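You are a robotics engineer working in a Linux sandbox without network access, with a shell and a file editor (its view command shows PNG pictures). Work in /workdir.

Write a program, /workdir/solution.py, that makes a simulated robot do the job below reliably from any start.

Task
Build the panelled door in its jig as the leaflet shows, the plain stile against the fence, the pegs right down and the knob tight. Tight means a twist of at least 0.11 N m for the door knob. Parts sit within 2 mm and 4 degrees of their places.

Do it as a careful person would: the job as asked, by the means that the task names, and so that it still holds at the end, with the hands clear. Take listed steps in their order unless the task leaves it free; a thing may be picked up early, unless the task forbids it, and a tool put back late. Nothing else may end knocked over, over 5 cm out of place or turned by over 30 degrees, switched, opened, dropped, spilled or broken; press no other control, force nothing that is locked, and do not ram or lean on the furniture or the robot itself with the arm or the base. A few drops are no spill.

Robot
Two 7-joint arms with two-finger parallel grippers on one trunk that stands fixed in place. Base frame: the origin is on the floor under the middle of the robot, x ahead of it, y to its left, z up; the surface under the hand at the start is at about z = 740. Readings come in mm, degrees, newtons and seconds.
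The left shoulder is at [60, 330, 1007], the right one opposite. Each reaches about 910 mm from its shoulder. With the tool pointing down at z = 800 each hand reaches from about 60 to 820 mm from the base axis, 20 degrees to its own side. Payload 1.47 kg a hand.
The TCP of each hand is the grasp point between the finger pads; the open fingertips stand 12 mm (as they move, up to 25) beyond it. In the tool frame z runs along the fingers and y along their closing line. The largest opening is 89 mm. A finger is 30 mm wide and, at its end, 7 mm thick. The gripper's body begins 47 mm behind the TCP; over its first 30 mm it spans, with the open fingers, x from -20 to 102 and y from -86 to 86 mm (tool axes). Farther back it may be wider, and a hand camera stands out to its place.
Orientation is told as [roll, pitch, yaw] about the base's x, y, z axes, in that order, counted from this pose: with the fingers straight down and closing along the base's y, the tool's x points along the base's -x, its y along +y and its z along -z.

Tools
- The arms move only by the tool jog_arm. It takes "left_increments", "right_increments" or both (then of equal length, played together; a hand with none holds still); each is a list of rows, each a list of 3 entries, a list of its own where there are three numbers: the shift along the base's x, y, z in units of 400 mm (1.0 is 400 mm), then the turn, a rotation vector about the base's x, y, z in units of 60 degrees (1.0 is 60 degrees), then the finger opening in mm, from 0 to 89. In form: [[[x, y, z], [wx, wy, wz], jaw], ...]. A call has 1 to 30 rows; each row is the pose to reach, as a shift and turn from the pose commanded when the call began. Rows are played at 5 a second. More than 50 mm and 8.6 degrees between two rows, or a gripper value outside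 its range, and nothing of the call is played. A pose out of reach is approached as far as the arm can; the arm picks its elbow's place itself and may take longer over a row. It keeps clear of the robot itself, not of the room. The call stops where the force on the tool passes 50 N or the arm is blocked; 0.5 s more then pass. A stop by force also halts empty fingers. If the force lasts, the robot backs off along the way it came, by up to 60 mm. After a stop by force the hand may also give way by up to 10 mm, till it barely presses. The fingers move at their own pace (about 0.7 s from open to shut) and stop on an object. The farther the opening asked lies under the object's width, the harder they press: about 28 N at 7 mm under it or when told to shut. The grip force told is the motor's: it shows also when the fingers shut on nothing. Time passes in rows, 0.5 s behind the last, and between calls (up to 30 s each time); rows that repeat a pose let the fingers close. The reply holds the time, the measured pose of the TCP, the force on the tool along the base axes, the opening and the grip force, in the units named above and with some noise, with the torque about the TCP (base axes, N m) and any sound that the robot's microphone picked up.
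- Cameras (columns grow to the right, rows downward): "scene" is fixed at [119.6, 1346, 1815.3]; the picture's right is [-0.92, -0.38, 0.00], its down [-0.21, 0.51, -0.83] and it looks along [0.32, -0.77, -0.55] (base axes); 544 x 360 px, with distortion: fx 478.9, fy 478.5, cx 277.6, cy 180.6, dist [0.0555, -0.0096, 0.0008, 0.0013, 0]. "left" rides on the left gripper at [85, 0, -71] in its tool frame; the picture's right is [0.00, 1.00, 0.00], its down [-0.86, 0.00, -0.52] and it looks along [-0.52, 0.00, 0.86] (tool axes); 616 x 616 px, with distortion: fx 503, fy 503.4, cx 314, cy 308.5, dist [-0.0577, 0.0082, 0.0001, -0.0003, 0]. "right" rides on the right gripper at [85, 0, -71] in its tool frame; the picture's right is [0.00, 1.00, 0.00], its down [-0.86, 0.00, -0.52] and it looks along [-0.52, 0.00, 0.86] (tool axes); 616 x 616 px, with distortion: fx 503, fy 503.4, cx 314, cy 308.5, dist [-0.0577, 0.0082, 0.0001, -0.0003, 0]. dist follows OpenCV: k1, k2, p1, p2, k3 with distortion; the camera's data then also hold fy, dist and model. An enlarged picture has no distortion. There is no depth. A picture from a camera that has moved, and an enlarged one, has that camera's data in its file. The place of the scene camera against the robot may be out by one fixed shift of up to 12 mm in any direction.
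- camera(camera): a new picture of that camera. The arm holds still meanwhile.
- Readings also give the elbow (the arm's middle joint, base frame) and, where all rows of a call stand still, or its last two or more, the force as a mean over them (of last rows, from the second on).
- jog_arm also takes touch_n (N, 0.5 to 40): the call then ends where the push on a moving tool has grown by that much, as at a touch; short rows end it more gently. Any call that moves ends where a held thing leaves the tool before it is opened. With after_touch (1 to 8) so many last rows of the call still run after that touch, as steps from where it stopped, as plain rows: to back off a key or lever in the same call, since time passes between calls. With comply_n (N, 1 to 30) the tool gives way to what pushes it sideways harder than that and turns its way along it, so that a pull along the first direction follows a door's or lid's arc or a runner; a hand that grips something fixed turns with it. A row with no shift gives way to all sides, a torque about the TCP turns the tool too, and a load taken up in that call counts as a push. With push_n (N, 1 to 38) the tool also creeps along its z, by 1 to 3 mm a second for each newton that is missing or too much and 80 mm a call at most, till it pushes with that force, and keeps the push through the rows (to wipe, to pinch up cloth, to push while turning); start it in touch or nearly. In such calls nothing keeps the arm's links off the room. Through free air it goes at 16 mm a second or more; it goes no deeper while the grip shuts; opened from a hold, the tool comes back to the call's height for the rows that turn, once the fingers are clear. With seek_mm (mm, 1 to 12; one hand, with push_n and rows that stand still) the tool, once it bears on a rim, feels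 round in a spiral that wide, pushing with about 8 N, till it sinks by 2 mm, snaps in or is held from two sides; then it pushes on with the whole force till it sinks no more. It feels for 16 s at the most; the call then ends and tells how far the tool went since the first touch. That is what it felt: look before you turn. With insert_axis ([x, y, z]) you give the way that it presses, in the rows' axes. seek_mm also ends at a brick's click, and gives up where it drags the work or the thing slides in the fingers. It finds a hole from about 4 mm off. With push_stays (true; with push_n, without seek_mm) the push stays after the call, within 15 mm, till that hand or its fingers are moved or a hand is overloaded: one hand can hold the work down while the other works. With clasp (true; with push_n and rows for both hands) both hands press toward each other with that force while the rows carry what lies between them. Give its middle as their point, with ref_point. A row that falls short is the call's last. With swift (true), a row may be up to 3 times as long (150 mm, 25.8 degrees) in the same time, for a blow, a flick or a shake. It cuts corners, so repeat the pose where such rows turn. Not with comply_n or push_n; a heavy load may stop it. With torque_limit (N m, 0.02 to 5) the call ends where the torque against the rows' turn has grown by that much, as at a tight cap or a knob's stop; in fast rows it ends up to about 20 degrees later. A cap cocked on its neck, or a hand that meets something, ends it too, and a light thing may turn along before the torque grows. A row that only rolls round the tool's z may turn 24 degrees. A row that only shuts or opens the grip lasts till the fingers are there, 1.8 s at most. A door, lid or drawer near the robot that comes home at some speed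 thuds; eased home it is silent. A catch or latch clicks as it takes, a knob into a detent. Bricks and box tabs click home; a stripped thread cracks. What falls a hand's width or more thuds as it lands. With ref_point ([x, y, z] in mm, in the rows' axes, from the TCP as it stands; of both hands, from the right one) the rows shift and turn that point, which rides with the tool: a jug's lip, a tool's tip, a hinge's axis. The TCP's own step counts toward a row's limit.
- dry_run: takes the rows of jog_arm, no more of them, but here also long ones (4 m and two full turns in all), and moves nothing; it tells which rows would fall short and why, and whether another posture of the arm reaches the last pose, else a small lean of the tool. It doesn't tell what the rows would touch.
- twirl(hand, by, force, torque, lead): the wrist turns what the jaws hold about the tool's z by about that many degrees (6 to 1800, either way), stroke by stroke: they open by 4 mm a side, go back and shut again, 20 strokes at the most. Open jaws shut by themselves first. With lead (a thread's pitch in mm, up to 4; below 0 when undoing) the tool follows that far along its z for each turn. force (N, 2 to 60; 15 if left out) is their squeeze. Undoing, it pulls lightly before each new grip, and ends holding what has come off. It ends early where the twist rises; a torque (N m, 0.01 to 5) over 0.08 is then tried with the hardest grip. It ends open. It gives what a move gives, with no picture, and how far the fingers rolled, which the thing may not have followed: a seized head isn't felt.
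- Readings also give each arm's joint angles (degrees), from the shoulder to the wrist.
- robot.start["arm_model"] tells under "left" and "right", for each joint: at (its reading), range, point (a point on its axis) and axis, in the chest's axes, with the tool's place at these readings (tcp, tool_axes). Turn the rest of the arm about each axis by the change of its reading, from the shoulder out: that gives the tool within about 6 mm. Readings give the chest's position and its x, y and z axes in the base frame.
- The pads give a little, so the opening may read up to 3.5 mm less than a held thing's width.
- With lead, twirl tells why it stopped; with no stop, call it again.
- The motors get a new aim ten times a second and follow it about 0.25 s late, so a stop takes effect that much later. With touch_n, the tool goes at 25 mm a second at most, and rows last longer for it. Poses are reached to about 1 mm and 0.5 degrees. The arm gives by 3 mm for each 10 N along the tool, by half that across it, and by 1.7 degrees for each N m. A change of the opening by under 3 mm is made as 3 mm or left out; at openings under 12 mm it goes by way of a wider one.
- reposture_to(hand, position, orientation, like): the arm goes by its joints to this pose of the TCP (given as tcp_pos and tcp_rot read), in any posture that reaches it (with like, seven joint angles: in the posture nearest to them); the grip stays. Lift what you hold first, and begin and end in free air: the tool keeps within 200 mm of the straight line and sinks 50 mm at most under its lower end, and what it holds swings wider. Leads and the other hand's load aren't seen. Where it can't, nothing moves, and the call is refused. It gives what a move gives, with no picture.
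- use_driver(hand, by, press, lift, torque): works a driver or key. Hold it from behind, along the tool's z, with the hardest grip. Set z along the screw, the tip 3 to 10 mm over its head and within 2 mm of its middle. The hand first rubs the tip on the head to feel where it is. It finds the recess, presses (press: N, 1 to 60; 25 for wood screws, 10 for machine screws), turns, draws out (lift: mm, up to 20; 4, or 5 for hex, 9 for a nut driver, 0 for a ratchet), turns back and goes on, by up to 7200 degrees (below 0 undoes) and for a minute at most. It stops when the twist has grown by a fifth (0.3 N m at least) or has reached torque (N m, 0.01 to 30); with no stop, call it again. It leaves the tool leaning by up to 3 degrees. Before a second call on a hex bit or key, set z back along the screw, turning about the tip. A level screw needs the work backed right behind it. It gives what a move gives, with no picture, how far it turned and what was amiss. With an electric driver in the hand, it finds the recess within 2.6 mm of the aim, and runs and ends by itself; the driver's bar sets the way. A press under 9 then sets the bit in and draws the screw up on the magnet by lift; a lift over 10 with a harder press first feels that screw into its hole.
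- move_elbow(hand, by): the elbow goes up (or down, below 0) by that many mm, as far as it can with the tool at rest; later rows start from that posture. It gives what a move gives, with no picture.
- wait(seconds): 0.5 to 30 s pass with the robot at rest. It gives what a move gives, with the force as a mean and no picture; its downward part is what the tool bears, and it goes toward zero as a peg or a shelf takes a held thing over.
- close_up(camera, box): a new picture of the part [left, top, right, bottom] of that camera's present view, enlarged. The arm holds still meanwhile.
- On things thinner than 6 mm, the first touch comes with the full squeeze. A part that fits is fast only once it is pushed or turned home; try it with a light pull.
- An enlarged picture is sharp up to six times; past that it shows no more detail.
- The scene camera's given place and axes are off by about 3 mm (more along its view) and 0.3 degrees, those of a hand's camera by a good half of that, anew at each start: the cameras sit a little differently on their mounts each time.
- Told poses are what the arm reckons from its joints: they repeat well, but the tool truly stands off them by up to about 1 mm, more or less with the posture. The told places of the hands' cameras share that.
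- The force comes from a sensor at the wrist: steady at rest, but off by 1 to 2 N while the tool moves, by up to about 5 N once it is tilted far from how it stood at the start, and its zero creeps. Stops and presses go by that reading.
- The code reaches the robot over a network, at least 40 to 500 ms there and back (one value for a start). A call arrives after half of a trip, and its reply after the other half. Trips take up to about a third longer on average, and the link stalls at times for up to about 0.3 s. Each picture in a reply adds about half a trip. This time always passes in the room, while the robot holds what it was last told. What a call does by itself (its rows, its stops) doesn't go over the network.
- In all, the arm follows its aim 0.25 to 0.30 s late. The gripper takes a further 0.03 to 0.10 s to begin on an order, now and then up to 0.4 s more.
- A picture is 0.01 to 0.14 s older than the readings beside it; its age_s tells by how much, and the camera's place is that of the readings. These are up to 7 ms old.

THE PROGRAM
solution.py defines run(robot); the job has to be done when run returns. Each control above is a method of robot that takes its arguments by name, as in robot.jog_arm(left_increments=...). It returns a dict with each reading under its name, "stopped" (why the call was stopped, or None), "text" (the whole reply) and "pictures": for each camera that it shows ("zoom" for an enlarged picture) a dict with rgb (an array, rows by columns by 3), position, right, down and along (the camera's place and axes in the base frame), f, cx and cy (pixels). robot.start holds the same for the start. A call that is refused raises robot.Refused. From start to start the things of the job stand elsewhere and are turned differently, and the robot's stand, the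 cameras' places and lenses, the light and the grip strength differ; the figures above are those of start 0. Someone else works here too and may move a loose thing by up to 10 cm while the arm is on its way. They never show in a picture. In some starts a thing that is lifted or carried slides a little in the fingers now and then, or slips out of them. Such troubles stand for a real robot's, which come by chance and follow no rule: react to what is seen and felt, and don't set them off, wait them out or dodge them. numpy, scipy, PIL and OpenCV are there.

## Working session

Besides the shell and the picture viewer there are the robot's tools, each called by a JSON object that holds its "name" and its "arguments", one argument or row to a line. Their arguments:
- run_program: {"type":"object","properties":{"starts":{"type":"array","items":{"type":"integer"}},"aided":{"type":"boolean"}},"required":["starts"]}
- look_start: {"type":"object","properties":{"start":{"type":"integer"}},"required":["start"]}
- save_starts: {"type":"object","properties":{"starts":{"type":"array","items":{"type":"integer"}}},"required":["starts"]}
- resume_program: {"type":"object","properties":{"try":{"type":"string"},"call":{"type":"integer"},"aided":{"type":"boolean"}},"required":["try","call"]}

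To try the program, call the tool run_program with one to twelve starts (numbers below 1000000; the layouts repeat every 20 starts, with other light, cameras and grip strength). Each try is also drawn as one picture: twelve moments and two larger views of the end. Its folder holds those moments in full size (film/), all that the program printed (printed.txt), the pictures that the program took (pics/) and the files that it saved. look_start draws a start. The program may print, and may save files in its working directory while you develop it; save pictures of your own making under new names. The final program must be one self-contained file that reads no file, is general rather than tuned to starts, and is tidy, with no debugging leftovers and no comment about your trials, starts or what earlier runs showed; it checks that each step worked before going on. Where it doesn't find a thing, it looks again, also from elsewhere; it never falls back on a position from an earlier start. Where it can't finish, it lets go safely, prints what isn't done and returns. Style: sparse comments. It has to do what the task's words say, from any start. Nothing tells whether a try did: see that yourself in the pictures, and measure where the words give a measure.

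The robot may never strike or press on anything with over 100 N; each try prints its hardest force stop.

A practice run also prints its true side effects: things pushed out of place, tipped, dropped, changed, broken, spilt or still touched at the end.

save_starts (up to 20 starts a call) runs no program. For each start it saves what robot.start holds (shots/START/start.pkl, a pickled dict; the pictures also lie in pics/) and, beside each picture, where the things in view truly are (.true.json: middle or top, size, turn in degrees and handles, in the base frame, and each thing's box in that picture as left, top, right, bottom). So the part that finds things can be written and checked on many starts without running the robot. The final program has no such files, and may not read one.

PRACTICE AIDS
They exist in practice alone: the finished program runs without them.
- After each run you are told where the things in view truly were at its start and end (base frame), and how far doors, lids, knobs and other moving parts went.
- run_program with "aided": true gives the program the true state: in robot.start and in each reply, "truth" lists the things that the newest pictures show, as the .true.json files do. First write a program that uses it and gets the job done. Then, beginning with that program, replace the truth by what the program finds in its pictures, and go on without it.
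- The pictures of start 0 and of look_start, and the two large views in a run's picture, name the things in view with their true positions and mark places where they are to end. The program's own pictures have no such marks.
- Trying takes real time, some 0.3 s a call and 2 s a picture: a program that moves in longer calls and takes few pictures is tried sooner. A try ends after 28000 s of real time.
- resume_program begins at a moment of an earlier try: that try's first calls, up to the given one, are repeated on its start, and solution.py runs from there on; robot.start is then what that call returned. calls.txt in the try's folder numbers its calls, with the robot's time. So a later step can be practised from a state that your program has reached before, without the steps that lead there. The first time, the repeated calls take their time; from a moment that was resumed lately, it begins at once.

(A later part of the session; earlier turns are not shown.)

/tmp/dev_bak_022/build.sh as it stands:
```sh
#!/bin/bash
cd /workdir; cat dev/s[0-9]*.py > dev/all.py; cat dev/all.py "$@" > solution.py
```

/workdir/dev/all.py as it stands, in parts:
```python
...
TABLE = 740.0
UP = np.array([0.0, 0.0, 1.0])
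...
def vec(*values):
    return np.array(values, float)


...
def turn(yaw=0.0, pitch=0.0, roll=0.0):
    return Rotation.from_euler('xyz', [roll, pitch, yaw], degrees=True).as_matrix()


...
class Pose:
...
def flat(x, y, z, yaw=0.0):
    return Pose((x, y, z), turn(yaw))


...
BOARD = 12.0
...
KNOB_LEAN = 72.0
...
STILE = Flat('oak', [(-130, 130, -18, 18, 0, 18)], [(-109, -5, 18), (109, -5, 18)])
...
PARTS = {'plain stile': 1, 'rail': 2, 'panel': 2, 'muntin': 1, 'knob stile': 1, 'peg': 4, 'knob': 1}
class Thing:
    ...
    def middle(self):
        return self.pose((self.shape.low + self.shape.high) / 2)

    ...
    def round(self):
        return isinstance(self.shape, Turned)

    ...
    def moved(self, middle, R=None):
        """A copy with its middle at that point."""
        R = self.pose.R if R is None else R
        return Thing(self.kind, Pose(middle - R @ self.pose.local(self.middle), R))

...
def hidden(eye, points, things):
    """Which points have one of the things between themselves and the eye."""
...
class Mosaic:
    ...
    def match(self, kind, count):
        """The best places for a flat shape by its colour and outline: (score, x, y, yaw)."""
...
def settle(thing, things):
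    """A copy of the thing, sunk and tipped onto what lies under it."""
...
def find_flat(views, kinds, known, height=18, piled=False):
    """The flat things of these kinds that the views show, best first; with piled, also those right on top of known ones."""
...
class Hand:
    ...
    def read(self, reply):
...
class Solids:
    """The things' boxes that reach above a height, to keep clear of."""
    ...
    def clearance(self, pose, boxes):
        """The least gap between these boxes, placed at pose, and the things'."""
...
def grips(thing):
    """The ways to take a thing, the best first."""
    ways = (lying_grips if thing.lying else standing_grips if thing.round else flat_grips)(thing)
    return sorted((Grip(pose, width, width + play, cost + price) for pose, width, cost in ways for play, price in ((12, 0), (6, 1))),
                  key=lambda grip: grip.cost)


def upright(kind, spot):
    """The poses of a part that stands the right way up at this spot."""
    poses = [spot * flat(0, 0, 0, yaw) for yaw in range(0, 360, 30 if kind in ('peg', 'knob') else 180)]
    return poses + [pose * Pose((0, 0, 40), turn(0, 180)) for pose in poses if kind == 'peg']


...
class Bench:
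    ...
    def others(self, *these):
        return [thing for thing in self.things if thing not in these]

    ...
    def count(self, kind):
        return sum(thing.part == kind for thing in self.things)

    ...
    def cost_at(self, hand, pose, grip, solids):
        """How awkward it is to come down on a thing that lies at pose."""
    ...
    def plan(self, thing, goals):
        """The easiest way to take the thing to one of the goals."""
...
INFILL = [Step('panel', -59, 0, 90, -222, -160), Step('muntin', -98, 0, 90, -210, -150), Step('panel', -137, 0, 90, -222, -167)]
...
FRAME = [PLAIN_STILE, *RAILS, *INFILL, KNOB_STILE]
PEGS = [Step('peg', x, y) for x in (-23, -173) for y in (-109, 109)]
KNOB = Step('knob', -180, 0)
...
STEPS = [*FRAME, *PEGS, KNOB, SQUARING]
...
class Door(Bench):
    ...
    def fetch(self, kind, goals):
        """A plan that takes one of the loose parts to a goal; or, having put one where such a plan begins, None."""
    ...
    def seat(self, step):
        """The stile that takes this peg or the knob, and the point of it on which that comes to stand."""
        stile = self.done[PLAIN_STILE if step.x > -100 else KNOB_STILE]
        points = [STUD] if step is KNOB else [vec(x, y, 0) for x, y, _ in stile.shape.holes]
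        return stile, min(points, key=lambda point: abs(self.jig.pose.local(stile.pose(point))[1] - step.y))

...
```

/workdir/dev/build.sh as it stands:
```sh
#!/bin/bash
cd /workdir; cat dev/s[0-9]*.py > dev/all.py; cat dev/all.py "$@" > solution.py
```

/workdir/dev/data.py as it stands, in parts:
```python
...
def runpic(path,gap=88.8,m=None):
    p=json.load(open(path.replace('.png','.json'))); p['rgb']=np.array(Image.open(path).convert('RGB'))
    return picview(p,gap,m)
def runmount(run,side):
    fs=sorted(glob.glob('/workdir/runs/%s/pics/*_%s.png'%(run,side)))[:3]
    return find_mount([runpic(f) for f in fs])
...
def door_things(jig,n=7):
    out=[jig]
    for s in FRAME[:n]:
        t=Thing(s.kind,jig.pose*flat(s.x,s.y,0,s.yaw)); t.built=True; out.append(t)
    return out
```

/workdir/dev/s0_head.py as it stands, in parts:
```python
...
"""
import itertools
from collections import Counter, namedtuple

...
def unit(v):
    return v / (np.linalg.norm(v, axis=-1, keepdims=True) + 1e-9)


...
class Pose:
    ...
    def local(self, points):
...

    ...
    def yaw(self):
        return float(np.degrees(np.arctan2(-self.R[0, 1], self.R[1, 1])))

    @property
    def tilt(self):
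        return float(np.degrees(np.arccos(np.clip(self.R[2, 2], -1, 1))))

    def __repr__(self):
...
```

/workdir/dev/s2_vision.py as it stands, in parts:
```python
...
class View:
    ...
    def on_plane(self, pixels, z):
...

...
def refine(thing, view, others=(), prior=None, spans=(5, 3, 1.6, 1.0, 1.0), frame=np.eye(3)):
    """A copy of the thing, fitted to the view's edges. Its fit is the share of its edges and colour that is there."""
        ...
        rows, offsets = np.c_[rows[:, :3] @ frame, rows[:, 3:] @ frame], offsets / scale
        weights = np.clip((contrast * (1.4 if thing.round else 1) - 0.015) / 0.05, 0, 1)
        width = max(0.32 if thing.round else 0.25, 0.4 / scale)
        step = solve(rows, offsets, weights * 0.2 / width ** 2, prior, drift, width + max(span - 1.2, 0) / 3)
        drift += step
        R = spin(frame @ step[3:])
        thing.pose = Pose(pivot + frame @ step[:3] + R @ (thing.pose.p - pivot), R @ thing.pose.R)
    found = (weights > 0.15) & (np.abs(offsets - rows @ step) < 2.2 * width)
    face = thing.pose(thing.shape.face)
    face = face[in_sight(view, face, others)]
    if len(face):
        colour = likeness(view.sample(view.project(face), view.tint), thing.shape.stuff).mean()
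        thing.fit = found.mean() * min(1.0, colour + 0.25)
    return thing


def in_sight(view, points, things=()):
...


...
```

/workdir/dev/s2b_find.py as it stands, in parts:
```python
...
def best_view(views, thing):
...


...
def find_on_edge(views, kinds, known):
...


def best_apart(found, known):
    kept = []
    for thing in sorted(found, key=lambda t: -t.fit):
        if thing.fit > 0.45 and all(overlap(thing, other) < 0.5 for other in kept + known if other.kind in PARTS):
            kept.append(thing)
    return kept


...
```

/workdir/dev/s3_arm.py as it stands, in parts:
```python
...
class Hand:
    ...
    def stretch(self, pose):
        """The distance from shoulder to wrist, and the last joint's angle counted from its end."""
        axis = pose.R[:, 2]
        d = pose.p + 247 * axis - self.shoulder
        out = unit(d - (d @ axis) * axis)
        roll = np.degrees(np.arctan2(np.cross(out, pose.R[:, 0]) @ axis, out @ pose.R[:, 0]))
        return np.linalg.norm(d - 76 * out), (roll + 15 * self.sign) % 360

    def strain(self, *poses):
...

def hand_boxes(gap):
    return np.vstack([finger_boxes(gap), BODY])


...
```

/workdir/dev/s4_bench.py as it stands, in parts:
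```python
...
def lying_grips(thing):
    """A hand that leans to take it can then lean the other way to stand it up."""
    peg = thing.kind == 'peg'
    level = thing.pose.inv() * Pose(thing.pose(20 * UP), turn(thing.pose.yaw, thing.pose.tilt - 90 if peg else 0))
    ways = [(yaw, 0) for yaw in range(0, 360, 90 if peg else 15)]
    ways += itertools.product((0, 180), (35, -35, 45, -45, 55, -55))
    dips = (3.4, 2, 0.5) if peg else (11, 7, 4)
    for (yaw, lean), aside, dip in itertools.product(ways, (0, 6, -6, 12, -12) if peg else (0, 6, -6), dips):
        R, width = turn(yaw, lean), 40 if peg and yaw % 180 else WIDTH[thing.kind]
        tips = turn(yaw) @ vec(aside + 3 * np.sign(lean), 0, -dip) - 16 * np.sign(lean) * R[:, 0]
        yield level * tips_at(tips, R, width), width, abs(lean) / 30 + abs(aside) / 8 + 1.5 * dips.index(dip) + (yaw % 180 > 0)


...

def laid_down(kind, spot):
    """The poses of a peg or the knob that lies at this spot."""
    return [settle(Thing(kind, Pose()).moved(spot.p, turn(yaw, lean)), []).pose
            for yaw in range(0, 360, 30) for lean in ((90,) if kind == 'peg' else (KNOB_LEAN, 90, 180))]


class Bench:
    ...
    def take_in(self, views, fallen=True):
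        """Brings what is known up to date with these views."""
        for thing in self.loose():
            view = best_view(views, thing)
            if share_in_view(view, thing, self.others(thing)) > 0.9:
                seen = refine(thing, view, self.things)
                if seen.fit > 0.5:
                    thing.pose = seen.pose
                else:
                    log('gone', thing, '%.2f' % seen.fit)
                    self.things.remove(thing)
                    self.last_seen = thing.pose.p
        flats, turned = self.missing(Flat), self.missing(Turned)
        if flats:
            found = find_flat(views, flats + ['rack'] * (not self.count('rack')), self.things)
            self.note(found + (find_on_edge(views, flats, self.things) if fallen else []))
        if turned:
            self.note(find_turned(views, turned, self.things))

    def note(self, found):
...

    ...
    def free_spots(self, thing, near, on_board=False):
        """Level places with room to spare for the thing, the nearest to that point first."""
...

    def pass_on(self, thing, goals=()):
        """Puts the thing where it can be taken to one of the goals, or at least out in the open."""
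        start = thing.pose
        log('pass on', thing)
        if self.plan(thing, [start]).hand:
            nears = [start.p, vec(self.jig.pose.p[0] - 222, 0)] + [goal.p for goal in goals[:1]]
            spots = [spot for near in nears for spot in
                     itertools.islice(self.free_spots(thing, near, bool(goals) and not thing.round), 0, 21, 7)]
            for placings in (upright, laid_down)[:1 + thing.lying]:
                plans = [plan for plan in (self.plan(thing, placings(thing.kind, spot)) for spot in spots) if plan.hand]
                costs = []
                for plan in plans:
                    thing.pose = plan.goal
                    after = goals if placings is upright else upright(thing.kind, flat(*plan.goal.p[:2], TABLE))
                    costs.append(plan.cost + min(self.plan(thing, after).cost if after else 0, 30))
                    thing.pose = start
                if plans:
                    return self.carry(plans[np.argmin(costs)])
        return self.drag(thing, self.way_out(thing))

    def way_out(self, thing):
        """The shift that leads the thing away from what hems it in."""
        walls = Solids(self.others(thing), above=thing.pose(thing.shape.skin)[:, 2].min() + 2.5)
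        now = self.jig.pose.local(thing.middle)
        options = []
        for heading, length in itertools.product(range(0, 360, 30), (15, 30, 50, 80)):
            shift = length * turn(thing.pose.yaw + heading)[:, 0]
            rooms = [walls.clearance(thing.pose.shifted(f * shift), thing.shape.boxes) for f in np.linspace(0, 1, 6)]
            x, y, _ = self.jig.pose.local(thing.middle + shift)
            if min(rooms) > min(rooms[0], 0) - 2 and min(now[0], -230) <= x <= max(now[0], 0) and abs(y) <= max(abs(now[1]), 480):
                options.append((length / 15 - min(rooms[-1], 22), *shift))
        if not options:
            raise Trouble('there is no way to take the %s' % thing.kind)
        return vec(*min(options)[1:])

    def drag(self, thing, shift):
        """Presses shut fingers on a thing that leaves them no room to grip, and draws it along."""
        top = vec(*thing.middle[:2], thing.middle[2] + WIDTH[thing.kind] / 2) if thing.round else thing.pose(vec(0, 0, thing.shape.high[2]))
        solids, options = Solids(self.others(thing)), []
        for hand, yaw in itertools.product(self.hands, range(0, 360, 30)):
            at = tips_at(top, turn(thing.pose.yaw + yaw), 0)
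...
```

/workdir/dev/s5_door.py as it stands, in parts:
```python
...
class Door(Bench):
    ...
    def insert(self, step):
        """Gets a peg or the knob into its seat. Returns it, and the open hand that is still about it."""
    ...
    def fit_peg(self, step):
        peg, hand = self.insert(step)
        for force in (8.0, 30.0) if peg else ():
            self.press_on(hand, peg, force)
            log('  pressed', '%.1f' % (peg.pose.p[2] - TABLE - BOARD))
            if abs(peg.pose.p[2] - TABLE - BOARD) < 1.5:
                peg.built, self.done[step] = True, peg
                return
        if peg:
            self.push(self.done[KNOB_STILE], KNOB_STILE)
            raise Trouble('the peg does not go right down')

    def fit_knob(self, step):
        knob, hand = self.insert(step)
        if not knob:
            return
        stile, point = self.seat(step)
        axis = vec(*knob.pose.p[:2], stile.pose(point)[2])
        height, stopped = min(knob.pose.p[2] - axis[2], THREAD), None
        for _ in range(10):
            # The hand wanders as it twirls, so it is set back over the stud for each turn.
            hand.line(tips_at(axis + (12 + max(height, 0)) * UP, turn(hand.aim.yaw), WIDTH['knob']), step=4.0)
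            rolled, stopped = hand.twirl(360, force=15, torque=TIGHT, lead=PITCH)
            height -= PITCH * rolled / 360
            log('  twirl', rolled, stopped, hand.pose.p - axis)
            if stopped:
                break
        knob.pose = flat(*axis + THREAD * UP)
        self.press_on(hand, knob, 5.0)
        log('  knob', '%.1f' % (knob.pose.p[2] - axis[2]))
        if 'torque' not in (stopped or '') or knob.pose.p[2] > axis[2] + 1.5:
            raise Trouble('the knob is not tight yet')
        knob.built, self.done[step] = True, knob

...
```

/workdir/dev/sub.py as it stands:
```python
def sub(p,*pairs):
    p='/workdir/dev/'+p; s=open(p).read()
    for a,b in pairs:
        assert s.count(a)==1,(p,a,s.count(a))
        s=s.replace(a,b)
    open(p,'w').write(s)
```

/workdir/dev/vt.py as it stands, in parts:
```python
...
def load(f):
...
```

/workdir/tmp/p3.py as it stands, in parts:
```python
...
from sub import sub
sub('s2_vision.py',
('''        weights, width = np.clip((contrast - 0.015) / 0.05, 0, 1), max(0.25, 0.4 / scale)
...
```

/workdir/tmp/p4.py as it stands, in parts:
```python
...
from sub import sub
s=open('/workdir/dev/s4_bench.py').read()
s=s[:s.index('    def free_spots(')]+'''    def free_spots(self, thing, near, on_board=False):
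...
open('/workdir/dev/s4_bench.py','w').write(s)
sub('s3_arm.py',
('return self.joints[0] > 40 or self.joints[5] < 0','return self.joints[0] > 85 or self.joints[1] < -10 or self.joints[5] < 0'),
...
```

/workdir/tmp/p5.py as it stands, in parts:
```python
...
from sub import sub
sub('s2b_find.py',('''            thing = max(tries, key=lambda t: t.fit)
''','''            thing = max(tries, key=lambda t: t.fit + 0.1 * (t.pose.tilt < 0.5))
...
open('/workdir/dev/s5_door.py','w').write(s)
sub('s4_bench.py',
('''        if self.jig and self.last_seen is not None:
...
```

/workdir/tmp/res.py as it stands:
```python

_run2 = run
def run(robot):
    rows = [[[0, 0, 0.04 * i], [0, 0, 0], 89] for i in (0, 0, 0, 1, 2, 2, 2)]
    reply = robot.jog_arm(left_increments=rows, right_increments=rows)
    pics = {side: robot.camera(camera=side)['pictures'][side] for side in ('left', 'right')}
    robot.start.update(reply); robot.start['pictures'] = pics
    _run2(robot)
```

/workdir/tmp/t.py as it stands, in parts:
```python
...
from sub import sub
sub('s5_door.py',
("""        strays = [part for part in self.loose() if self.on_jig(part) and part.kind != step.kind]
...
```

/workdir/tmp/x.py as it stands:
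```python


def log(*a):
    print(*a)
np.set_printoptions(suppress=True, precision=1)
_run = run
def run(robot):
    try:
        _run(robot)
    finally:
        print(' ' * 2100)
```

```bash
cd /workdir && python - <<'EOF'
import sys
sys.path.insert(0,'dev')
from sub import sub
sub('s2_vision.py',
('''    face = thing.pose(thing.shape.face)
    face = face[in_sight(view, face, others)]
''',
'''    # An edge that has other wood close below it often does not show, so its lack counts for less.
    faint = hidden(view.eye, view.on_plane(pixels + 2 * scale * normals, points[:, 2] - 10), others) & (not thing.round)
    face = thing.pose(thing.shape.face)
    face = face[in_sight(view, face, others)]
'''),
("        thing.fit = found.mean() * min(1.0, colour + 0.25)\n",
 "        thing.fit = np.average(found, weights=np.where(faint & ~found, 0.2, 1)) * min(1.0, colour + 0.25)\n"))
sub('s5_door.py',
("            if abs(peg.pose.p[2] - TABLE - BOARD) < 1.5:\n", "            if -4 < peg.pose.p[2] - TABLE - BOARD < 1.5:\n"),
("knob.pose.p[2] > axis[2] + 1.5:", "knob.pose.p[2] > axis[2] + 2.5:"))
EOF
dev/build.sh tmp/x.py; cat > tmp/t2.py <<'EOF'
from data import *
run='035_start109'; P='/workdir/runs/%s/pics/'%run
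m=runmount(run,'left')
v=runpic(P+'054_left.png',m=m)
jig=refine(Thing('jig',flat(704.5,50,752,0)),v); print(jig,jig.fit)
for k in (54,57,59,62,69,71,74,77,80,82,86,88,91):
    v=runpic(P+'%03d_left.png'%k,m=m)
    s=refine(Thing('plain stile',jig.pose*flat(-18,0,0,-90)),v,[jig])
    print(k,'%.2f'%s.fit,np.round(s.pose.p[:2],1),[(t.kind[:2],np.round(t.pose.p),round(t.pose.yaw),round(float(t.fit),2)) for t in find_flat([v],['plain stile'],[jig])])
EOF
dev/py tmp/t2.py; grep -B3 -A3 "knob has moved" runs/035_start114/printed.txt | grep -v "^go\|^   built\|repost" | cut -c1-140; grep "^take knob (" runs/035_start114/printed.txt | cut -c1-140
```

```text
jig (704.5, 50.0, 752.0 | yaw -0.0, tilt 0.0) 0.7843137254901961
54 0.77 [686.4  49.6] []
57 0.96 [686.6  50.6] [('pl', array([687.,  28., 752.]), 90, 0.54)]
59 0.99 [686.4  50.2] [('pl', array([686.,  28., 752.]), 90, 0.54)]
62 0.96 [686.   51.2] []
69 0.94 [686.4  50.6] [('pl', array([686.,  28., 752.]), 90, 0.52)]
71 0.98 [686.2  50.2] [('pl', array([686.,  28., 752.]), 90, 0.53)]
74 0.88 [686.4  49.9] []
77 0.94 [686.7  50.3] [('pl', array([687.,  27., 752.]), 90, 0.54)]
80 0.99 [686.4  50.6] [('pl', array([686.,  71., 752.]), 90, 0.58)]
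82 0.82 [686.4  49.8] []
86 0.94 [686.4  50.4] [('pl', array([686.,  28., 752.]), 90, 0.52)]
88 0.99 [686.4  50.5] [('pl', array([686.,  46., 752.]), 90, 0.55)]
91 0.84 [686.6  49.7] []
  pressed 0.2
take knob (338.7, -275.7, 740.0 | yaw 0.0, tilt 0.0) right fit 1.00 [ 67.2 -27.2  -0. ] (0.0, 0.0, 37.8 | yaw 150.0, tilt 0.0) 42 2.6
Trying again: the knob has moved.
--
take knob (405.9, -303.0, 740.0 | yaw -0.0, tilt 0.0) right fit 1.00 [11.8 -4.3 -0. ] (0.0, 0.0, 37.8 | yaw 90.0, tilt 0.0) 42 2.7
Trying again: the knob has moved.
take knob (338.7, -275.7, 740.0 | yaw 0.0, tilt 0.0) right fit 1.00 [ 67.2 -27.2  -0. ] (0.0, 0.0, 37.8 | yaw 150.0, tilt 0.0) 42 2.6
take knob (405.9, -303.0, 740.0 | yaw -0.0, tilt 0.0) right fit 1.00 [11.8 -4.3 -0. ] (0.0, 0.0, 37.8 | yaw 90.0, tilt 0.0) 42 2.7
take knob (417.7, -307.3, 740.0 | yaw 0.0, tilt 0.0) right fit 0.99 [-0.6 -0.6 -0. ] (0.0, 0.0, 37.8 | yaw 165.0, tilt 0.0) 42 2.7
```

```bash
cd /workdir && python - <<'EOF'
import sys
sys.path.insert(0,'dev')
from sub import sub
sub('s2b_find.py',
('''def best_apart(found, known):''',
'''def find_at_fence(views, jig, known):
    """The plain stile, if it lies against the fence, where its outline merges with the jig's."""
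    guess = Thing('plain stile', jig.pose * flat(STILE.low[1], 0, 0, -90))
    stile = refine(guess, best_view(views, guess), known)
    return [stile] if stile.fit > 0.7 else []


def best_apart(found, known):'''))
sub('s4_bench.py',
('''            self.note(found + (find_on_edge(views, flats, self.things) if fallen else []))
''',
'''            found += find_at_fence(views, self.jig, self.things) if 'plain stile' in flats else []
            self.note(found + (find_on_edge(views, flats, self.things) if fallen else []))
'''))
EOF
dev/build.sh tmp/x.py; ls runs/035_start112 | head; python - <<'EOF'
import json
t=json.load(open('/workdir/shots/3/pics/000_scene.true.json'))
print(type(t), [ (x['name'],x['centre']) for x in (t if isinstance(t,list) else t['things'])])
EOF
ls runs/008_start*/survey.pkl runs/009_start*/survey.pkl | wc -l; nproc
```

```text
calls.txt
film
film.png
pics
printed.txt
solution.py
<class 'dict'> [('plain stile', [390.0, 200.0, 749.0]), ('knob stile', [433.0, -242.0, 755.0]), ('muntin', [473.0, -437.0, 749.0]), ('door rail', [558.0, 302.0, 749.0]), ('door panel', [505.0, 413.0, 748.0]), ('door rail', [483.0, -540.0, 749.0]), ('door panel', [485.0, -341.0, 748.0]), ('walnut peg', [359.0, 381.0, 760.0]), ('walnut peg', [330.0, 330.0, 764.0]), ('walnut peg', [381.0, 277.0, 760.0]), ('door knob', [339.0, -350.0, 754.0]), ('leaflet', [734.0, -134.0, 873.0])]
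13
2
```

```bash
cd /workdir && cat > tmp/plan.py <<'EOF'
from data import *
import all as A, re, time
A.log=lambda *a:None
JIG=[(753,0),(603,-100),(703,50),(553,0),(603,-50),(603,50),(603,0),(603,50),(553,0),(703,50),(753,-50),(703,50),(653,100),(653,50),(603,100),(753,100),(603,0),(753,0),(703,0),(653,50)]
class R: pass
robot=R(); robot.start=pickle.load(open('/workdir/shots/3/start.pkl','rb'))
class Fake(Door):
    def carry(self,plan):
        t=plan.thing; t.pose=plan.goal
        if t.kind=='peg' and t.pose.tilt>170: t.pose=flat(*t.middle-20*UP)
        if t.kind=='knob' and 80<t.pose.tilt<100: t.pose=settle(t.moved(t.middle,turn(t.pose.yaw,KNOB_LEAN)),[]).pose
        if t.kind=='knob' and t.pose.tilt>170: t.pose=Pose(t.pose.p,turn(0,180))
        self.trace.append('c%d(%d,%d)'%(t.pose.tilt,*t.middle[:2]))
    def drag(self,t,shift):
        R=turn(t.pose.yaw,90 if t.kind=='peg' else KNOB_LEAN if t.pose.tilt<130 else 180) if t.lying else turn(t.pose.yaw)
        t.pose=settle(t.moved(t.middle+shift,R),self.others(t)).pose; self.trace.append('drag')
door=Fake(robot)
def loose(n):
    f=glob.glob('/workdir/runs/03[25]_start%d/printed.txt'%(100+n))[0]; out=[]
    for l in open(f):
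        if l.startswith('take'): break
        m=re.match(r'found ([a-z ]+) \(([-\d.]+), ([-\d.]+), ([-\d.]+) \| yaw ([-\d.]+), tilt ([\d.]+)',l)
        if m: out.append(Thing(m[1],Pose([float(m[i]) for i in (2,3,4)],turn(float(m[5]),float(m[6])))))
    return out
def scene(rng,step):
    n=rng.integers(20); jig=Thing('jig',flat(*JIG[n],752)); door.jig=jig; door.done={}
    things=door_things(jig,min(STEPS.index(step),7)); door.done=dict(zip(FRAME,things[1:]))
    for s in PEGS:
        if STEPS.index(s)<STEPS.index(step): t=Thing('peg',jig.pose*flat(s.x,s.y,0)); t.built=True; things.append(t)
    things.append(Thing('leaflet',flat(JIG[n][0]+rng.uniform(90,150),JIG[n][1]+rng.uniform(-130,130),740,rng.uniform(-11,11))))
    door.things=things
    for t in loose(n):
        if door.count(t.kind)<PARTS.get(t.kind,1)-(t.kind==step.kind) and (t.kind!=step.kind): things.append(t)
    return jig
def trial(seed,which):
    rng=np.random.default_rng(seed)
    step={'peg':PEGS[rng.integers(4)],'knob':KNOB,'flat':FRAME[rng.integers(7)]}[which]
    jig=scene(rng,step); k=step.kind
    while True:
        p=jig.pose(vec(rng.uniform(-280,110),rng.uniform(-480,520),30)); yaw=rng.uniform(0,360)
        R=turn(yaw,90) if k=='peg' else (turn(yaw,KNOB_LEAN) if rng.random()<0.5 else turn(0,180)) if k=='knob' else turn(yaw)
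        t=settle(Thing(k,Pose(R=R)).moved(p),door.things)
        if t.round: t=t.moved(t.middle,turn(np.degrees(np.arctan2(*t.pose.R[1::-1,2])) if t.pose.tilt<178 else 0,t.pose.tilt))
        if Solids([o for o in door.things if o.kind=='leaflet' or o.round]).clearance(t.pose,t.shape.boxes)>0 and abs(t.pose.tilt-Pose(R=R).tilt)<22: break
    door.things.append(t); door.trace=[]; first=repr(t)
    if t.round:
        stile,point=door.seat(step); goals=upright(k,flat(*stile.pose(point)))[:12]
    else: goals=[jig.pose*flat(step.start,step.y,0,step.yaw+h) for h in (0,180)[:1+(step in INFILL)]]
    for i in range(6):
        try:
            if door.fetch(k,goals): return True,i,first,jig.pose.p[:2]
        except Trouble as e:
            door.trace.append(str(e)); break
    return False,i,first,jig.pose.p[:2]
if __name__=='__main__':
    which=sys.argv[1]; C=Counter(); t0=time.time()
    for seed in (range(int(sys.argv[2]),int(sys.argv[3])) if len(sys.argv)==4 else map(int,sys.argv[2].split(','))):
        ok,i,first,j=trial(seed,which); C[i if ok else 'fail']+=1
        if not ok or i>3: print(seed,ok,first,j,' '.join(door.trace)[:100],flush=True)
    print(which,dict(C),'%.0f s'%(time.time()-t0))
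EOF
(timeout 560 dev/py tmp/plan.py knob 0 60 > tmp/o1.txt 2>&1 &); timeout 560 dev/py tmp/plan.py peg 0 60 > tmp/o2.txt 2>&1; sleep 5; cat tmp/o1.txt tmp/o2.txt | cut -c1-190
```

```text
0 False knob (829.0, 76.6, 767.0 | yaw -0.0, tilt 180.0) [753. -50.] drag c180(631,150) c180(631,150) c180(631,150) c180(631,150) c180(631,150)
1 False knob (638.1, 447.7, 767.0 | yaw -0.0, tilt 180.0) [753. 100.] c180(631,440) c180(631,440) c180(631,440) c180(631,440) c180(631,440) c180(631,440)
3 False knob (441.9, -0.9, 797.0 | yaw -0.0, tilt 180.0) [553.   0.] c180(471,-200) c180(471,-200) c180(471,-200) c180(471,-200) c180(471,-200) c180(471,-200)
4 False knob (619.8, 321.9, 767.0 | yaw -0.0, tilt 180.0) [753.   0.] c180(611,320) c180(611,320) c180(611,320) c180(611,320) c180(611,320) c180(611,320)
0 False peg (831.5, 96.5, 745.0 | yaw -97.4, tilt 90.0) [753. -50.] drag drag drag drag drag drag
```

```bash
cd /workdir; pkill -f tmp/plan.py; cat tmp/o1.txt tmp/o2.txt | cut -c1-150 | tail -12; cat > tmp/t2.py <<'EOF'
import sys; sys.path.insert(0,'/workdir/tmp')
from plan import *
rng=np.random.default_rng(1); jig=scene(rng,KNOB); print(jig)
t=Thing('knob',Pose((631,440,767),turn(0,180))); door.things.append(t)
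S=Solids(door.others(t))
t0=time.time(); G=grips(t); print(len(G))
ok=[(h.side,round((t.pose*g.pose).tilt),round((t.pose*g.pose).yaw),round(g.cost,1)) for g in G for h in door.hands if (t.pose*g.pose).tilt>5 and np.isfinite(door.cost_at(h,t.pose,g,S))]
print(sorted({o[:3] for o in ok}))
for lean in (72,90):
    goals=[settle(Thing('knob',Pose()).moved(vec(560,400,740),turn(y,lean)),[]).pose for y in range(0,360,30)]
    t0=time.time(); p=door.plan(t,goals); print(lean,p.cost,p.goal,time.time()-t0)
    print('  goal tilts', sorted({round((goals[0]*g.pose).tilt) for g in G}))
EOF
timeout 300 dev/py tmp/t2.py
```

```text
0 False knob (829.0, 76.6, 767.0 | yaw -0.0, tilt 180.0) [753. -50.] drag c180(631,150) c180(631,150) c180(631,150) c180(631,150) c180(631,150)
1 False knob (638.1, 447.7, 767.0 | yaw -0.0, tilt 180.0) [753. 100.] c180(631,440) c180(631,440) c180(631,440) c180(631,440) c180(631,440) c180(631,4
3 False knob (441.9, -0.9, 797.0 | yaw -0.0, tilt 180.0) [553.   0.] c180(471,-200) c180(471,-200) c180(471,-200) c180(471,-200) c180(471,-200) c180(4
4 False knob (619.8, 321.9, 767.0 | yaw -0.0, tilt 180.0) [753.   0.] c180(611,320) c180(611,320) c180(611,320) c180(611,320) c180(611,320) c180(611,3
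0 False peg (831.5, 96.5, 745.0 | yaw -97.4, tilt 90.0) [753. -50.] drag drag drag drag drag drag
jig (703.0, 50.0, 752.0 | yaw -0.0, tilt 0.0)
648
[('left', 35, 180), ('left', 45, 180), ('left', 55, 180)]
72 inf None 0.3154335021972656
  goal tilts [53, 63, 73, 108, 143, 153, 163]
90 inf None 0.3111402988433838
  goal tilts [35, 45, 55, 90, 125, 135, 145]
```

```bash
cd /workdir && python - <<'EOF'
import sys
sys.path.insert(0,'dev')
from sub import sub
sub('s4_bench.py',
('''    return [settle(Thing(kind, Pose()).moved(spot.p, turn(yaw, lean)), []).pose
            for yaw in range(0, 360, 30) for lean in ((90,) if kind == 'peg' else (KNOB_LEAN, 90, 180))]
''',
'''    return [settle(Thing(kind, Pose()).moved(spot.p, turn(yaw, lean)), []).pose
            for yaw in range(0, 360, 30) for lean in leans]
'''),
('''def laid_down(kind, spot):
''','''def laid_down(kind, spot, leans):
'''))
s=open('dev/s4_bench.py').read()
a=s.index("    def pass_on("); b=s.index("    def way_out(")
s=s[:a]+'''    def pass_on(self, thing, goals=()):
        """Puts the thing where it can be taken to one of the goals, or at least out in the open."""
        log('pass on', thing)
        if self.plan(thing, [thing.pose]).hand:
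            nears = [thing.pose.p, vec(self.jig.pose.p[0] - 222, 0)] + [goal.p for goal in goals[:1]]
            spots = [spot for near in nears for spot in
                     itertools.islice(self.free_spots(thing, near, bool(goals) and not thing.round), 0, 21, 7)]
            if thing.kind == 'knob' and thing.pose.tilt > 150:
                plan = self.turn_over(thing, spots)
            else:
                plan = self.best_stage(thing, [upright(thing.kind, spot) for spot in spots], lambda pose: goals)
                if thing.lying and not plan:
                    leans = [90 if thing.kind == 'peg' else KNOB_LEAN]
                    plan = self.best_stage(thing, [laid_down(thing.kind, spot, leans) for spot in spots],
                                           lambda pose: upright(thing.kind, flat(*pose.p[:2], TABLE)))
            if plan:
                return self.carry(plan)
        return self.drag(thing, self.way_out(thing))

    def best_stage(self, thing, choices, onward):
        """The plan to one of the lists of poses from which the way to the onward poses is easiest, or None."""
        start, options = thing.pose, []
        for plan in [self.plan(thing, poses) for poses in choices]:
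            if plan.hand:
                thing.pose, after = plan.goal, onward(plan.goal)
                options.append((plan.cost + min(self.plan(thing, after).cost if after else 0, 30), len(options), plan))
        thing.pose = start
        return min(options)[2] if options else None

    def turn_over(self, knob, spots):
        """A plan that lays the upturned knob on its side or, failing that, moves it to where there is more room."""
        start = knob.pose
        for leans, yaws in (([KNOB_LEAN, 90], range(0, 360, 30)), ([180], [0])):
            # It is round, so the hand may lean from any side.
            for spot, yaw in itertools.product(spots[::-1], yaws):
                knob.pose = start * flat(0, 0, 0, yaw)
                plan = self.plan(knob, laid_down('knob', spot, leans))
                if plan.hand:
                    return plan
        return None

'''+s[b:]
open('dev/s4_bench.py','w').write(s)
s=open('tmp/plan.py').read()
s=s.replace("for i in range(6):","for i in range(5):").replace("rng.uniform(-280,110)","rng.uniform(-280,40)")
s=s.replace("        if not ok or i>3: print","        if not ok or i>2 or V: print").replace("class R: pass","V=0\nclass R: pass")
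open('tmp/plan.py','w').write(s)
EOF
dev/build.sh tmp/x.py; (timeout 500 dev/py tmp/plan.py knob 0 40 > tmp/o1.txt 2>&1 &); timeout 500 dev/py tmp/plan.py peg 0 60 > tmp/o2.txt 2>&1; sleep 5; cat tmp/o1.txt tmp/o2.txt | cut -c1-190
```

```text
40 False peg (778.7, -21.3, 766.0 | yaw 121.8, tilt 90.0) [753.   0.] drag drag drag drag drag
```

```bash
cd /workdir && sed -i 's/^V=0/V=int(__import__("os").environ.get("V",0))/; s/print(seed,ok,first,j,/print(seed,ok,"%.0fs"%(time.time()-t0),first,j,/' tmp/plan.py && (V=1 timeout 200 dev/py tmp/plan.py knob 0 12 > tmp/o1.txt 2>&1 &); timeout 200 dev/py -m cProfile -s cumtime tmp/plan.py peg 1 6 2>&1 | head -32 | cut -c1-130; sleep 100; cat tmp/o1.txt | cut -c1-170
```

```text
peg {1: 5} 86 s
         46154196 function calls (46136728 primitive calls) in 87.399 seconds

   Ordered by: cumulative time

   ncalls  tottime  percall  cumtime  percall filename:lineno(function)
       10    0.001    0.000   85.764    8.576 all.py:1494(fetch)
        5    0.003    0.001   83.837   16.767 all.py:1248(pass_on)
      105    1.486    0.014   82.289    0.784 all.py:1213(plan)
        5    0.002    0.000   79.798   15.960 all.py:1267(best_stage)
   196850    1.574    0.000   45.524    0.000 all.py:1199(cost_at)
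   330199    8.889    0.000   42.918    0.000 all.py:809(stretch)
      3/2    0.002    0.001   30.236   15.118 plan.py:36(trial)
   330209    7.939    0.000   25.046    0.000 numeric.py:1556(cross)
   990627    4.174    0.000   15.382    0.000 numeric.py:1482(moveaxis)
    63094    4.643    0.000   15.136    0.000 all.py:937(clearance)
    65628    0.483    0.000   13.744    0.000 all.py:817(strain)
  1981266    6.139    0.000    9.277    0.000 numeric.py:1420(normalize_axis_tuple)
   667893    3.725    0.000    7.026    0.000 _linalg.py:2623(norm)
    26022    0.075    0.000    7.011    0.000 {built-in method builtins.min}
    42114    0.111    0.000    6.936    0.000 all.py:1208(<genexpr>)
   330319    1.802    0.000    5.903    0.000 all.py:32(unit)
   445919    1.896    0.000    5.854    0.000 all.py:60(__mul__)
   189282    0.170    0.000    5.562    0.000 einsumfunc.py:1057(einsum)
   189282    5.392    0.000    5.392    0.000 {built-in method numpy._core._multiarray_umath.c_einsum}
   973914    5.368    0.000    5.368    0.000 {method 'reduce' of 'numpy.ufunc' objects}
   211126    1.432    0.000    4.387    0.000 all.py:82(tilt)
    60583    1.093    0.000    3.884    0.000 all.py:923(lowest)
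   595758    3.512    0.000    3.771    0.000 all.py:57(__call__)
      330    0.052    0.000    3.425    0.010 all.py:1231(free_spots)
  1279298    0.935    0.000    3.114    0.000 {built-in method builtins.sorted}
    36054    0.368    0.000    3.096    0.000 all.py:919(hand_boxes)
0 True 18s knob (769.4, 77.1, 790.0 | yaw -174.2, tilt 161.5) [753. -50.] c72(631,150) c0(671,150)
1 True 30s knob (608.5, 447.7, 767.0 | yaw -0.0, tilt 180.0) [753. 100.] c72(631,300) c0(651,320)
2 True 68s knob (644.1, -246.5, 749.5 | yaw 19.9, tilt 72.0) [703.  50.] c72(581,250) c0(521,-170)
3 True 88s knob (411.6, -0.9, 795.0 | yaw -0.0, tilt 180.0) [553.   0.] c72(431,200) c0(431,220)
4 True 98s knob (593.5, 321.9, 767.0 | yaw -0.0, tilt 180.0) [753.   0.] c72(631,200) c0(651,220)
5 True 129s knob (582.8, -74.9, 780.0 | yaw 14.9, tilt 79.8) [753.   0.] c72(591,200) c0(571,200)
6 True 148s knob (675.5, 144.3, 767.0 | yaw -0.0, tilt 180.0) [753. -50.] c72(631,150) c0(671,150)
7 True 162s knob (652.5, -424.7, 767.0 | yaw -0.0, tilt 180.0) [653.  50.] c72(531,250) c0(511,290)
8 True 164s knob (456.5, -101.3, 777.3 | yaw 132.2, tilt 66.6) [603. -50.] c0(441,-270)
9 True 185s knob (654.7, 436.7, 749.5 | yaw -29.4, tilt 72.0) [653.  50.] c72(471,-170) c0(471,-170)
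```

```bash
cd /workdir && python - <<'EOF'
import sys
sys.path.insert(0,'dev')
from sub import sub
sub('s3_arm.py',
('''        axis = pose.R[:, 2]
        d = pose.p + 247 * axis - self.shoulder
        out = unit(d - (d @ axis) * axis)
        roll = np.degrees(np.arctan2(np.cross(out, pose.R[:, 0]) @ axis, out @ pose.R[:, 0]))
        return np.linalg.norm(d - 76 * out), (roll + 15 * self.sign) % 360
''',
'''        x, y, z = pose.local(self.shoulder).tolist()
        return math.hypot(math.hypot(x, y) - 76, z - 247), (math.degrees(math.atan2(y, -x)) + 15 * self.sign) % 360
'''),
('''def hand_boxes(gap):''','''@functools.lru_cache
def hand_boxes(gap):'''))
sub('s0_head.py',
("import itertools\n","import functools\nimport itertools\nimport math\n"),
("        return float(np.degrees(np.arccos(np.clip(self.R[2, 2], -1, 1))))\n",
 "        return math.degrees(math.acos(max(-1.0, min(self.R[2, 2], 1.0))))\n"),
("        return float(np.degrees(np.arctan2(-self.R[0, 1], self.R[1, 1])))\n",
 "        return math.degrees(math.atan2(-self.R[0, 1], self.R[1, 1]))\n"))
EOF
dev/build.sh tmp/x.py; python3 --version; cat > tmp/t2.py <<'EOF'
import sys; sys.path.insert(0,'/workdir/tmp')
from plan import *
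rng=np.random.default_rng(0)
for h in door.hands:
    for i in range(3):
        pose=Pose(rng.uniform(200,800,3),turn(*rng.uniform(-90,90,3)))
        axis = pose.R[:, 2]; d = pose.p + 247 * axis - h.shoulder; out = unit(d - (d @ axis) * axis)
        roll = np.degrees(np.arctan2(np.cross(out, pose.R[:, 0]) @ axis, out @ pose.R[:, 0]))
        print(np.array(h.stretch(pose))-(np.linalg.norm(d - 76 * out), (roll + 15 * h.sign) % 360))
EOF
dev/py tmp/t2.py; (timeout 560 dev/py tmp/plan.py knob 10 60 > tmp/o1.txt 2>&1 &); timeout 560 dev/py tmp/plan.py flat 0 200 > tmp/o2.txt 2>&1; sleep 5; cat tmp/o1.txt tmp/o2.txt | cut -c1-190
```

```text
Python 3.13.15
[-0.  0.]
[-0. -0.]
[-0.  0.]
[-0. -0.]
[-0.  0.]
[-0.  0.]
0 False 1s muntin (761.9, 76.5, 765.4 | yaw -98.0, tilt 20.4) [753. -50.] drag drag drag drag drag
40 False 9s panel (765.5, -4.2, 764.5 | yaw 123.5, tilt 19.8) [753.   0.] drag drag drag drag drag
flat {'fail': 2, 0: 194, 1: 4} 19 s
```

```bash
cd /workdir && python - <<'EOF'
import sys
sys.path.insert(0,'dev')
from sub import sub
sub('s4_bench.py',
("                options.append((length / 15 - min(rooms[-1], 22), *shift))\n",
 "                options.append((length / 15 - min(rooms[-1], 22) + max(x + 60, 0) / 5, *shift))\n"),
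('''"""The shift that leads the thing away from what hems it in."""''','''"""The shift that leads the thing away from what hems it in, and into easy reach."""'''))
EOF
dev/build.sh tmp/x.py; V=1 dev/py tmp/plan.py flat 0,40 | cut -c1-170; timeout 540 dev/py tmp/plan.py peg 0 80 > tmp/o2.txt 2>&1; cat tmp/o1.txt tmp/o2.txt | cut -c1-190
```

```text
0 False 1s muntin (761.9, 76.5, 765.4 | yaw -98.0, tilt 20.4) [753. -50.] drag drag drag drag drag
40 False 2s panel (765.5, -4.2, 764.5 | yaw 123.5, tilt 19.8) [753.   0.] drag drag drag drag drag
flat {'fail': 2} 2 s
40 True 261s knob (768.2, -4.3, 788.0 | yaw -0.0, tilt 180.0) [753.   0.] c180(631,200) c72(631,200) c0(651,240)
47 True 314s knob (575.6, -329.7, 767.0 | yaw -0.0, tilt 180.0) [753. -50.] c72(631,150) c72(571,150) c0(611,210)
49 True 338s knob (477.3, 296.3, 767.0 | yaw -0.0, tilt 180.0) [753.   0.] c72(631,200) c72(571,-200) c0(571,-200)
knob {1: 20, 2: 27, 3: 3} 400 s
40 False 183s peg (778.7, -21.3, 766.0 | yaw 121.8, tilt 90.0) [753.   0.] drag drag drag drag drag
62 False 276s peg (705.3, 97.9, 766.0 | yaw -45.4, tilt 90.0) [703.  50.] there is no way to take the peg
peg {2: 3, 1: 75, 'fail': 2} 371 s
```

```bash
cd /workdir && python - <<'EOF'
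import sys
sys.path.insert(0,'dev')
from sub import sub
sub('s4_bench.py',
("    ways += itertools.product((0, 180), (35, -35, 45, -45, 55, -55))\n",
 "    ways += itertools.product((0, 180), (35, -35, 45, -45, 55, -55))\n    ways += itertools.product((90, 270), (25, -25))\n"),
("min(now[0], -230) <= x <= max(now[0], 0) and", "min(now[0], -230) <= x <= max(now[0], 55) and"))
s=open('tmp/plan.py').read()
s=s.replace("    step={'peg'","    stand=which[0]=='s'; which=which.lstrip('s')\n    step={'peg'")
s=s.replace("        t=settle(Thing(k,Pose(R=R))","        if stand: R=turn()\n        t=settle(Thing(k,Pose(R=R))")
s=s.replace("abs(t.pose.tilt-Pose(R=R).tilt)<22","abs(t.pose.tilt-Pose(R=R).tilt)<(1 if stand else 22)")
open('tmp/plan.py','w').write(s)
EOF
dev/build.sh tmp/x.py; (timeout 500 dev/py tmp/plan.py sknob 0 100 > tmp/o1.txt 2>&1; V=1 dev/py tmp/plan.py peg 40,62 >> tmp/o1.txt 2>&1) & timeout 500 dev/py tmp/plan.py speg 0 100 > tmp/o2.txt 2>&1; wait; cat tmp/o1.txt tmp/o2.txt | cut -c1-170
```

```text
40 False 3s knob (768.2, -4.3, 761.0 | yaw 21.7, tilt 0.0) [753.   0.] drag drag drag drag drag
sknob {0: 98, 'fail': 1, 1: 1} 6 s
40 True 9s peg (778.7, -21.3, 766.0 | yaw 121.8, tilt 90.0) [753.   0.] drag drag c89(571,-180) c0(571,-200)
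62 True 20s peg (705.3, 97.9, 766.0 | yaw -45.4, tilt 90.0) [703.  50.] drag c90(521,-170) c0(521,-150)
peg {4: 1, 3: 1} 20 s
40 False 4s peg (768.2, -4.3, 761.0 | yaw -0.0, tilt 0.0) [753.   0.] drag drag drag drag drag
speg {0: 97, 'fail': 1, 1: 2} 15 s
```

```bash
cd /workdir && grep -n "camera" runs/035_start112/calls.txt | sed -n 38,50p | cut -c1-40 | tr '\n' ';'; ls runs/035_start112/pics | grep png | grep -v "^000" | cat -n | sed -n 38,50p | tr '\n' ';'; cat > tmp/built.py <<'EOF'

_init = Door.__init__
def init(door, robot):
    _init(door, robot)
    jig = door.jig = Thing('jig', flat(*JIG, 752))
    door.things = [jig, Thing('leaflet', flat(*LEAF)), Thing('rack', flat(JIG[0] - 223, JIG[1] + 350, 740, 90))]
    for s in STEPS[:NDONE]:
        t = Thing(s.kind, jig.pose * flat(s.x, s.y, 0, s.yaw)); t.built = True
        door.things.append(t); door.done[s] = t
    door.last_seen = jig.pose(vec(-150, 0, 0)); door.surveys = 1
Door.__init__ = init
EOF
echo "JIG, LEAF, NDONE = (653, 100), (795, 139, 740, 8), 11" > tmp/cfg2.py; dev/build.sh tmp/x.py tmp/cfg2.py tmp/built.py tmp/res.py
```

```text
221:221 486.3 s camera;223:223 503.0 s camera;233:233 531.3 s camera;241:241 547.6 s camera;245:245 557.8 s camera;249:249 570.4 s camera;251:251 574.0 s camera;256:256 584.0 s camera;265:265 601.2 s camera;270:270 610.7 s camera;279:279 625.9 s camera;285:285 638.0 s camera;295:295 664.8 s camera;    38	261_left.png;    39	263_left.png;    40	274_right.png;    41	283_right.png;    42	287_right.png;    43	292_left.png;    44	294_left.png;    45	299_left.png;    46	309_left.png;    47	314_left.png;    48	323_left.png;    49	330_left.png;    50	341_left.png;
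```

```bash
cd /workdir && grep "camera" runs/035_start112/calls.txt | sed -n 51,56p | cut -c1-40 | tr '\n' ';'; ls runs/035_start112/pics | grep png | grep -v "^000" | cat -n | sed -n 51,56p | tr '\n' ';'
```

```text
305 689.2 s camera;310 697.3 s camera;321 720.9 s camera;326 730.4 s camera;332 743.8 s camera;334 746.1 s camera;    51	351_left.png;    52	356_left.png;    53	368_right.png;    54	373_right.png;    55	380_left.png;    56	382_left.png;
```

{"name": "resume_program", "arguments": {
  "try": "035_start112",
  "call": 332
}}

```text
start 112: the program ran to its end; ended at 1136 s after 173 calls; force stops 0; side effects: door knob on the floor; picture: runs/036_start112/film.png
truly, at the start (base frame, mm): plain stile middle [541.0, 310.0, 749.0], turned -3.0 degrees; knob stile middle [559.0, -130.0, 755.0], turned -162.0 degrees; muntin middle [639.0, -381.0, 749.0], turned 41.0 degrees; door rail middle [632.0, 380.0, 749.0], turned -87.0 degrees; door panel middle [644.0, 549.0, 748.0], turned 43.0 degrees; door rail middle [382.0, 69.0, 749.0], turned 177.0 degrees; door panel middle [597.0, -255.0, 748.0], turned -3.0 degrees; walnut peg middle [602.0, 426.0, 760.0], turned 158.0 degrees; walnut peg middle [430.0, 470.0, 764.0], turned -90.0 degrees; walnut peg middle [430.0, 430.0, 764.0], turned -90.0 degrees; walnut peg middle [430.0, 390.0, 764.0], turned -90.0 degrees; door knob middle [422.0, -255.0, 754.0], turned -119.0 degrees
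truly, at the end (base frame, mm): plain stile middle [635.0, 100.0, 761.0], turned -90.0 degrees; knob stile middle [475.0, 99.0, 767.0], turned 90.0 degrees; muntin middle [556.0, 100.0, 761.0], turned 90.0 degrees; door rail middle [555.0, 210.0, 761.0], turned 90.0 degrees; door panel middle [516.0, 100.0, 760.0], turned -90.0 degrees; door rail middle [555.0, -10.0, 761.0], turned -90.0 degrees; door panel middle [595.0, 100.0, 760.0], turned 90.0 degrees; walnut peg middle [480.0, -10.0, 772.0], turned 98.0 degrees; walnut peg middle [480.0, 208.0, 772.0], turned -54.0 degrees; walnut peg middle [630.0, 209.0, 772.0], turned -120.0 degrees; walnut peg middle [631.0, -9.0, 772.0], turned -123.0 degrees; leaflet middle [870.0, 149.0, 873.0], turned -82.0 degrees
2, 104.6, 83.5, -87.4, 88.6, 55.5]
go right None (533.2, 100.5, 1004.4 | yaw 180.0, tilt 16.2) [-2.2, 62.5, 94.7, 78.4, -79.7, 96.2, 77.5]
   built plain stile [ 0.   1.5 -0. ] 0.93
   built rail [ 0.2 -0.2  0.3] 1.00
   built rail [ 0.1 -0.4  0.1] 1.00
   built knob stile [ 0.3 -0.9  0. ] 1.00
Trying again: no knob is to be seen.
Not finished: no knob is to be seen. Not done: knob, squaring up.
```

```bash
cd /workdir; grep -v "^reposture\|^ *$\|^   built" runs/036_start112/printed.txt | cut -c1-135 | head -16; ls runs/036_start112/pics | grep png | head -14 | tr '\n' ' '
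```

```text
go right None (400.0, -480.0, 1040.0 | yaw -150.0, tilt 0.0) [-129.0, 44.9, 126.4, 123.4, -34.6, 87.6, -21.4]
go left None (503.0, 153.4, 1132.6 | yaw 90.0, tilt 26.2) [-74.4, 39.5, 111.5, 101.3, -16.4, 77.9, -52.0]
go left None (503.0, 8.1, 1125.1 | yaw 90.0, tilt 4.2) [-15.4, 28.9, 72.9, 72.9, -25.3, 93.9, -38.0]
found knob (509.5, 121.8, 795.0 | yaw 0.0, tilt 180.0) 0.78
pass on knob (509.5, 121.8, 795.0 | yaw 0.0, tilt 180.0)
go left None (509.5, 101.7, 853.3 | yaw -90.0, tilt 55.0) [-106.1, -52.8, 137.0, 83.1, -10.3, 88.8, 126.7]
take knob (509.5, 121.8, 795.0 | yaw -90.0, tilt 180.0) left fit 0.86 [-0.3 -0.8  0. ] (-20.1, -0.0, -3.3 | yaw 0.0, tilt 125.0) 42 9.0
Trying again: the knob is no longer between the fingers.
go left None (400.0, 480.0, 1040.0 | yaw 150.0, tilt 0.0) [-138.2, 37.0, 130.2, 123.9, -27.6, 83.2, -27.9]
go left None (524.4, 199.8, 1132.6 | yaw -90.0, tilt 26.2) [-126.4, -12.5, 149.3, 78.2, -17.9, 101.3, 111.1]
go left None (400.0, 480.0, 1040.0 | yaw 150.0, tilt 0.0) [-118.7, 55.1, 124.4, 122.0, -42.7, 95.3, -13.4]
go left None (524.4, 345.1, 1125.1 | yaw -90.0, tilt 4.2) [-118.8, 3.3, 121.1, 92.8, -6.9, 89.0, 92.6]
found knob (420.9, 312.5, 749.5 | yaw 144.1, tilt 72.0) 0.88
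go left None (533.6, 100.0, 1004.4 | yaw 180.0, tilt 16.2) [-99.7, 1.2, 128.7, 116.2, -11.4, 50.7, 34.8]
pass on knob (420.9, 312.5, 749.5 | yaw 144.1, tilt 72.0)
go left None (398.1, 329.1, 828.5 | yaw 144.1, tilt 45.0) [-111.5, 26.9, 65.6, 166.3, -83.8, -20.7, -1.1]
381_left.png 383_left.png 384_right.png 387_left.png 389_left.png 392_left.png 401_left.png 404_left.png 406_left.png 408_left.png 460_left.png 462_left.png 464_left.png 466_left.png 
```

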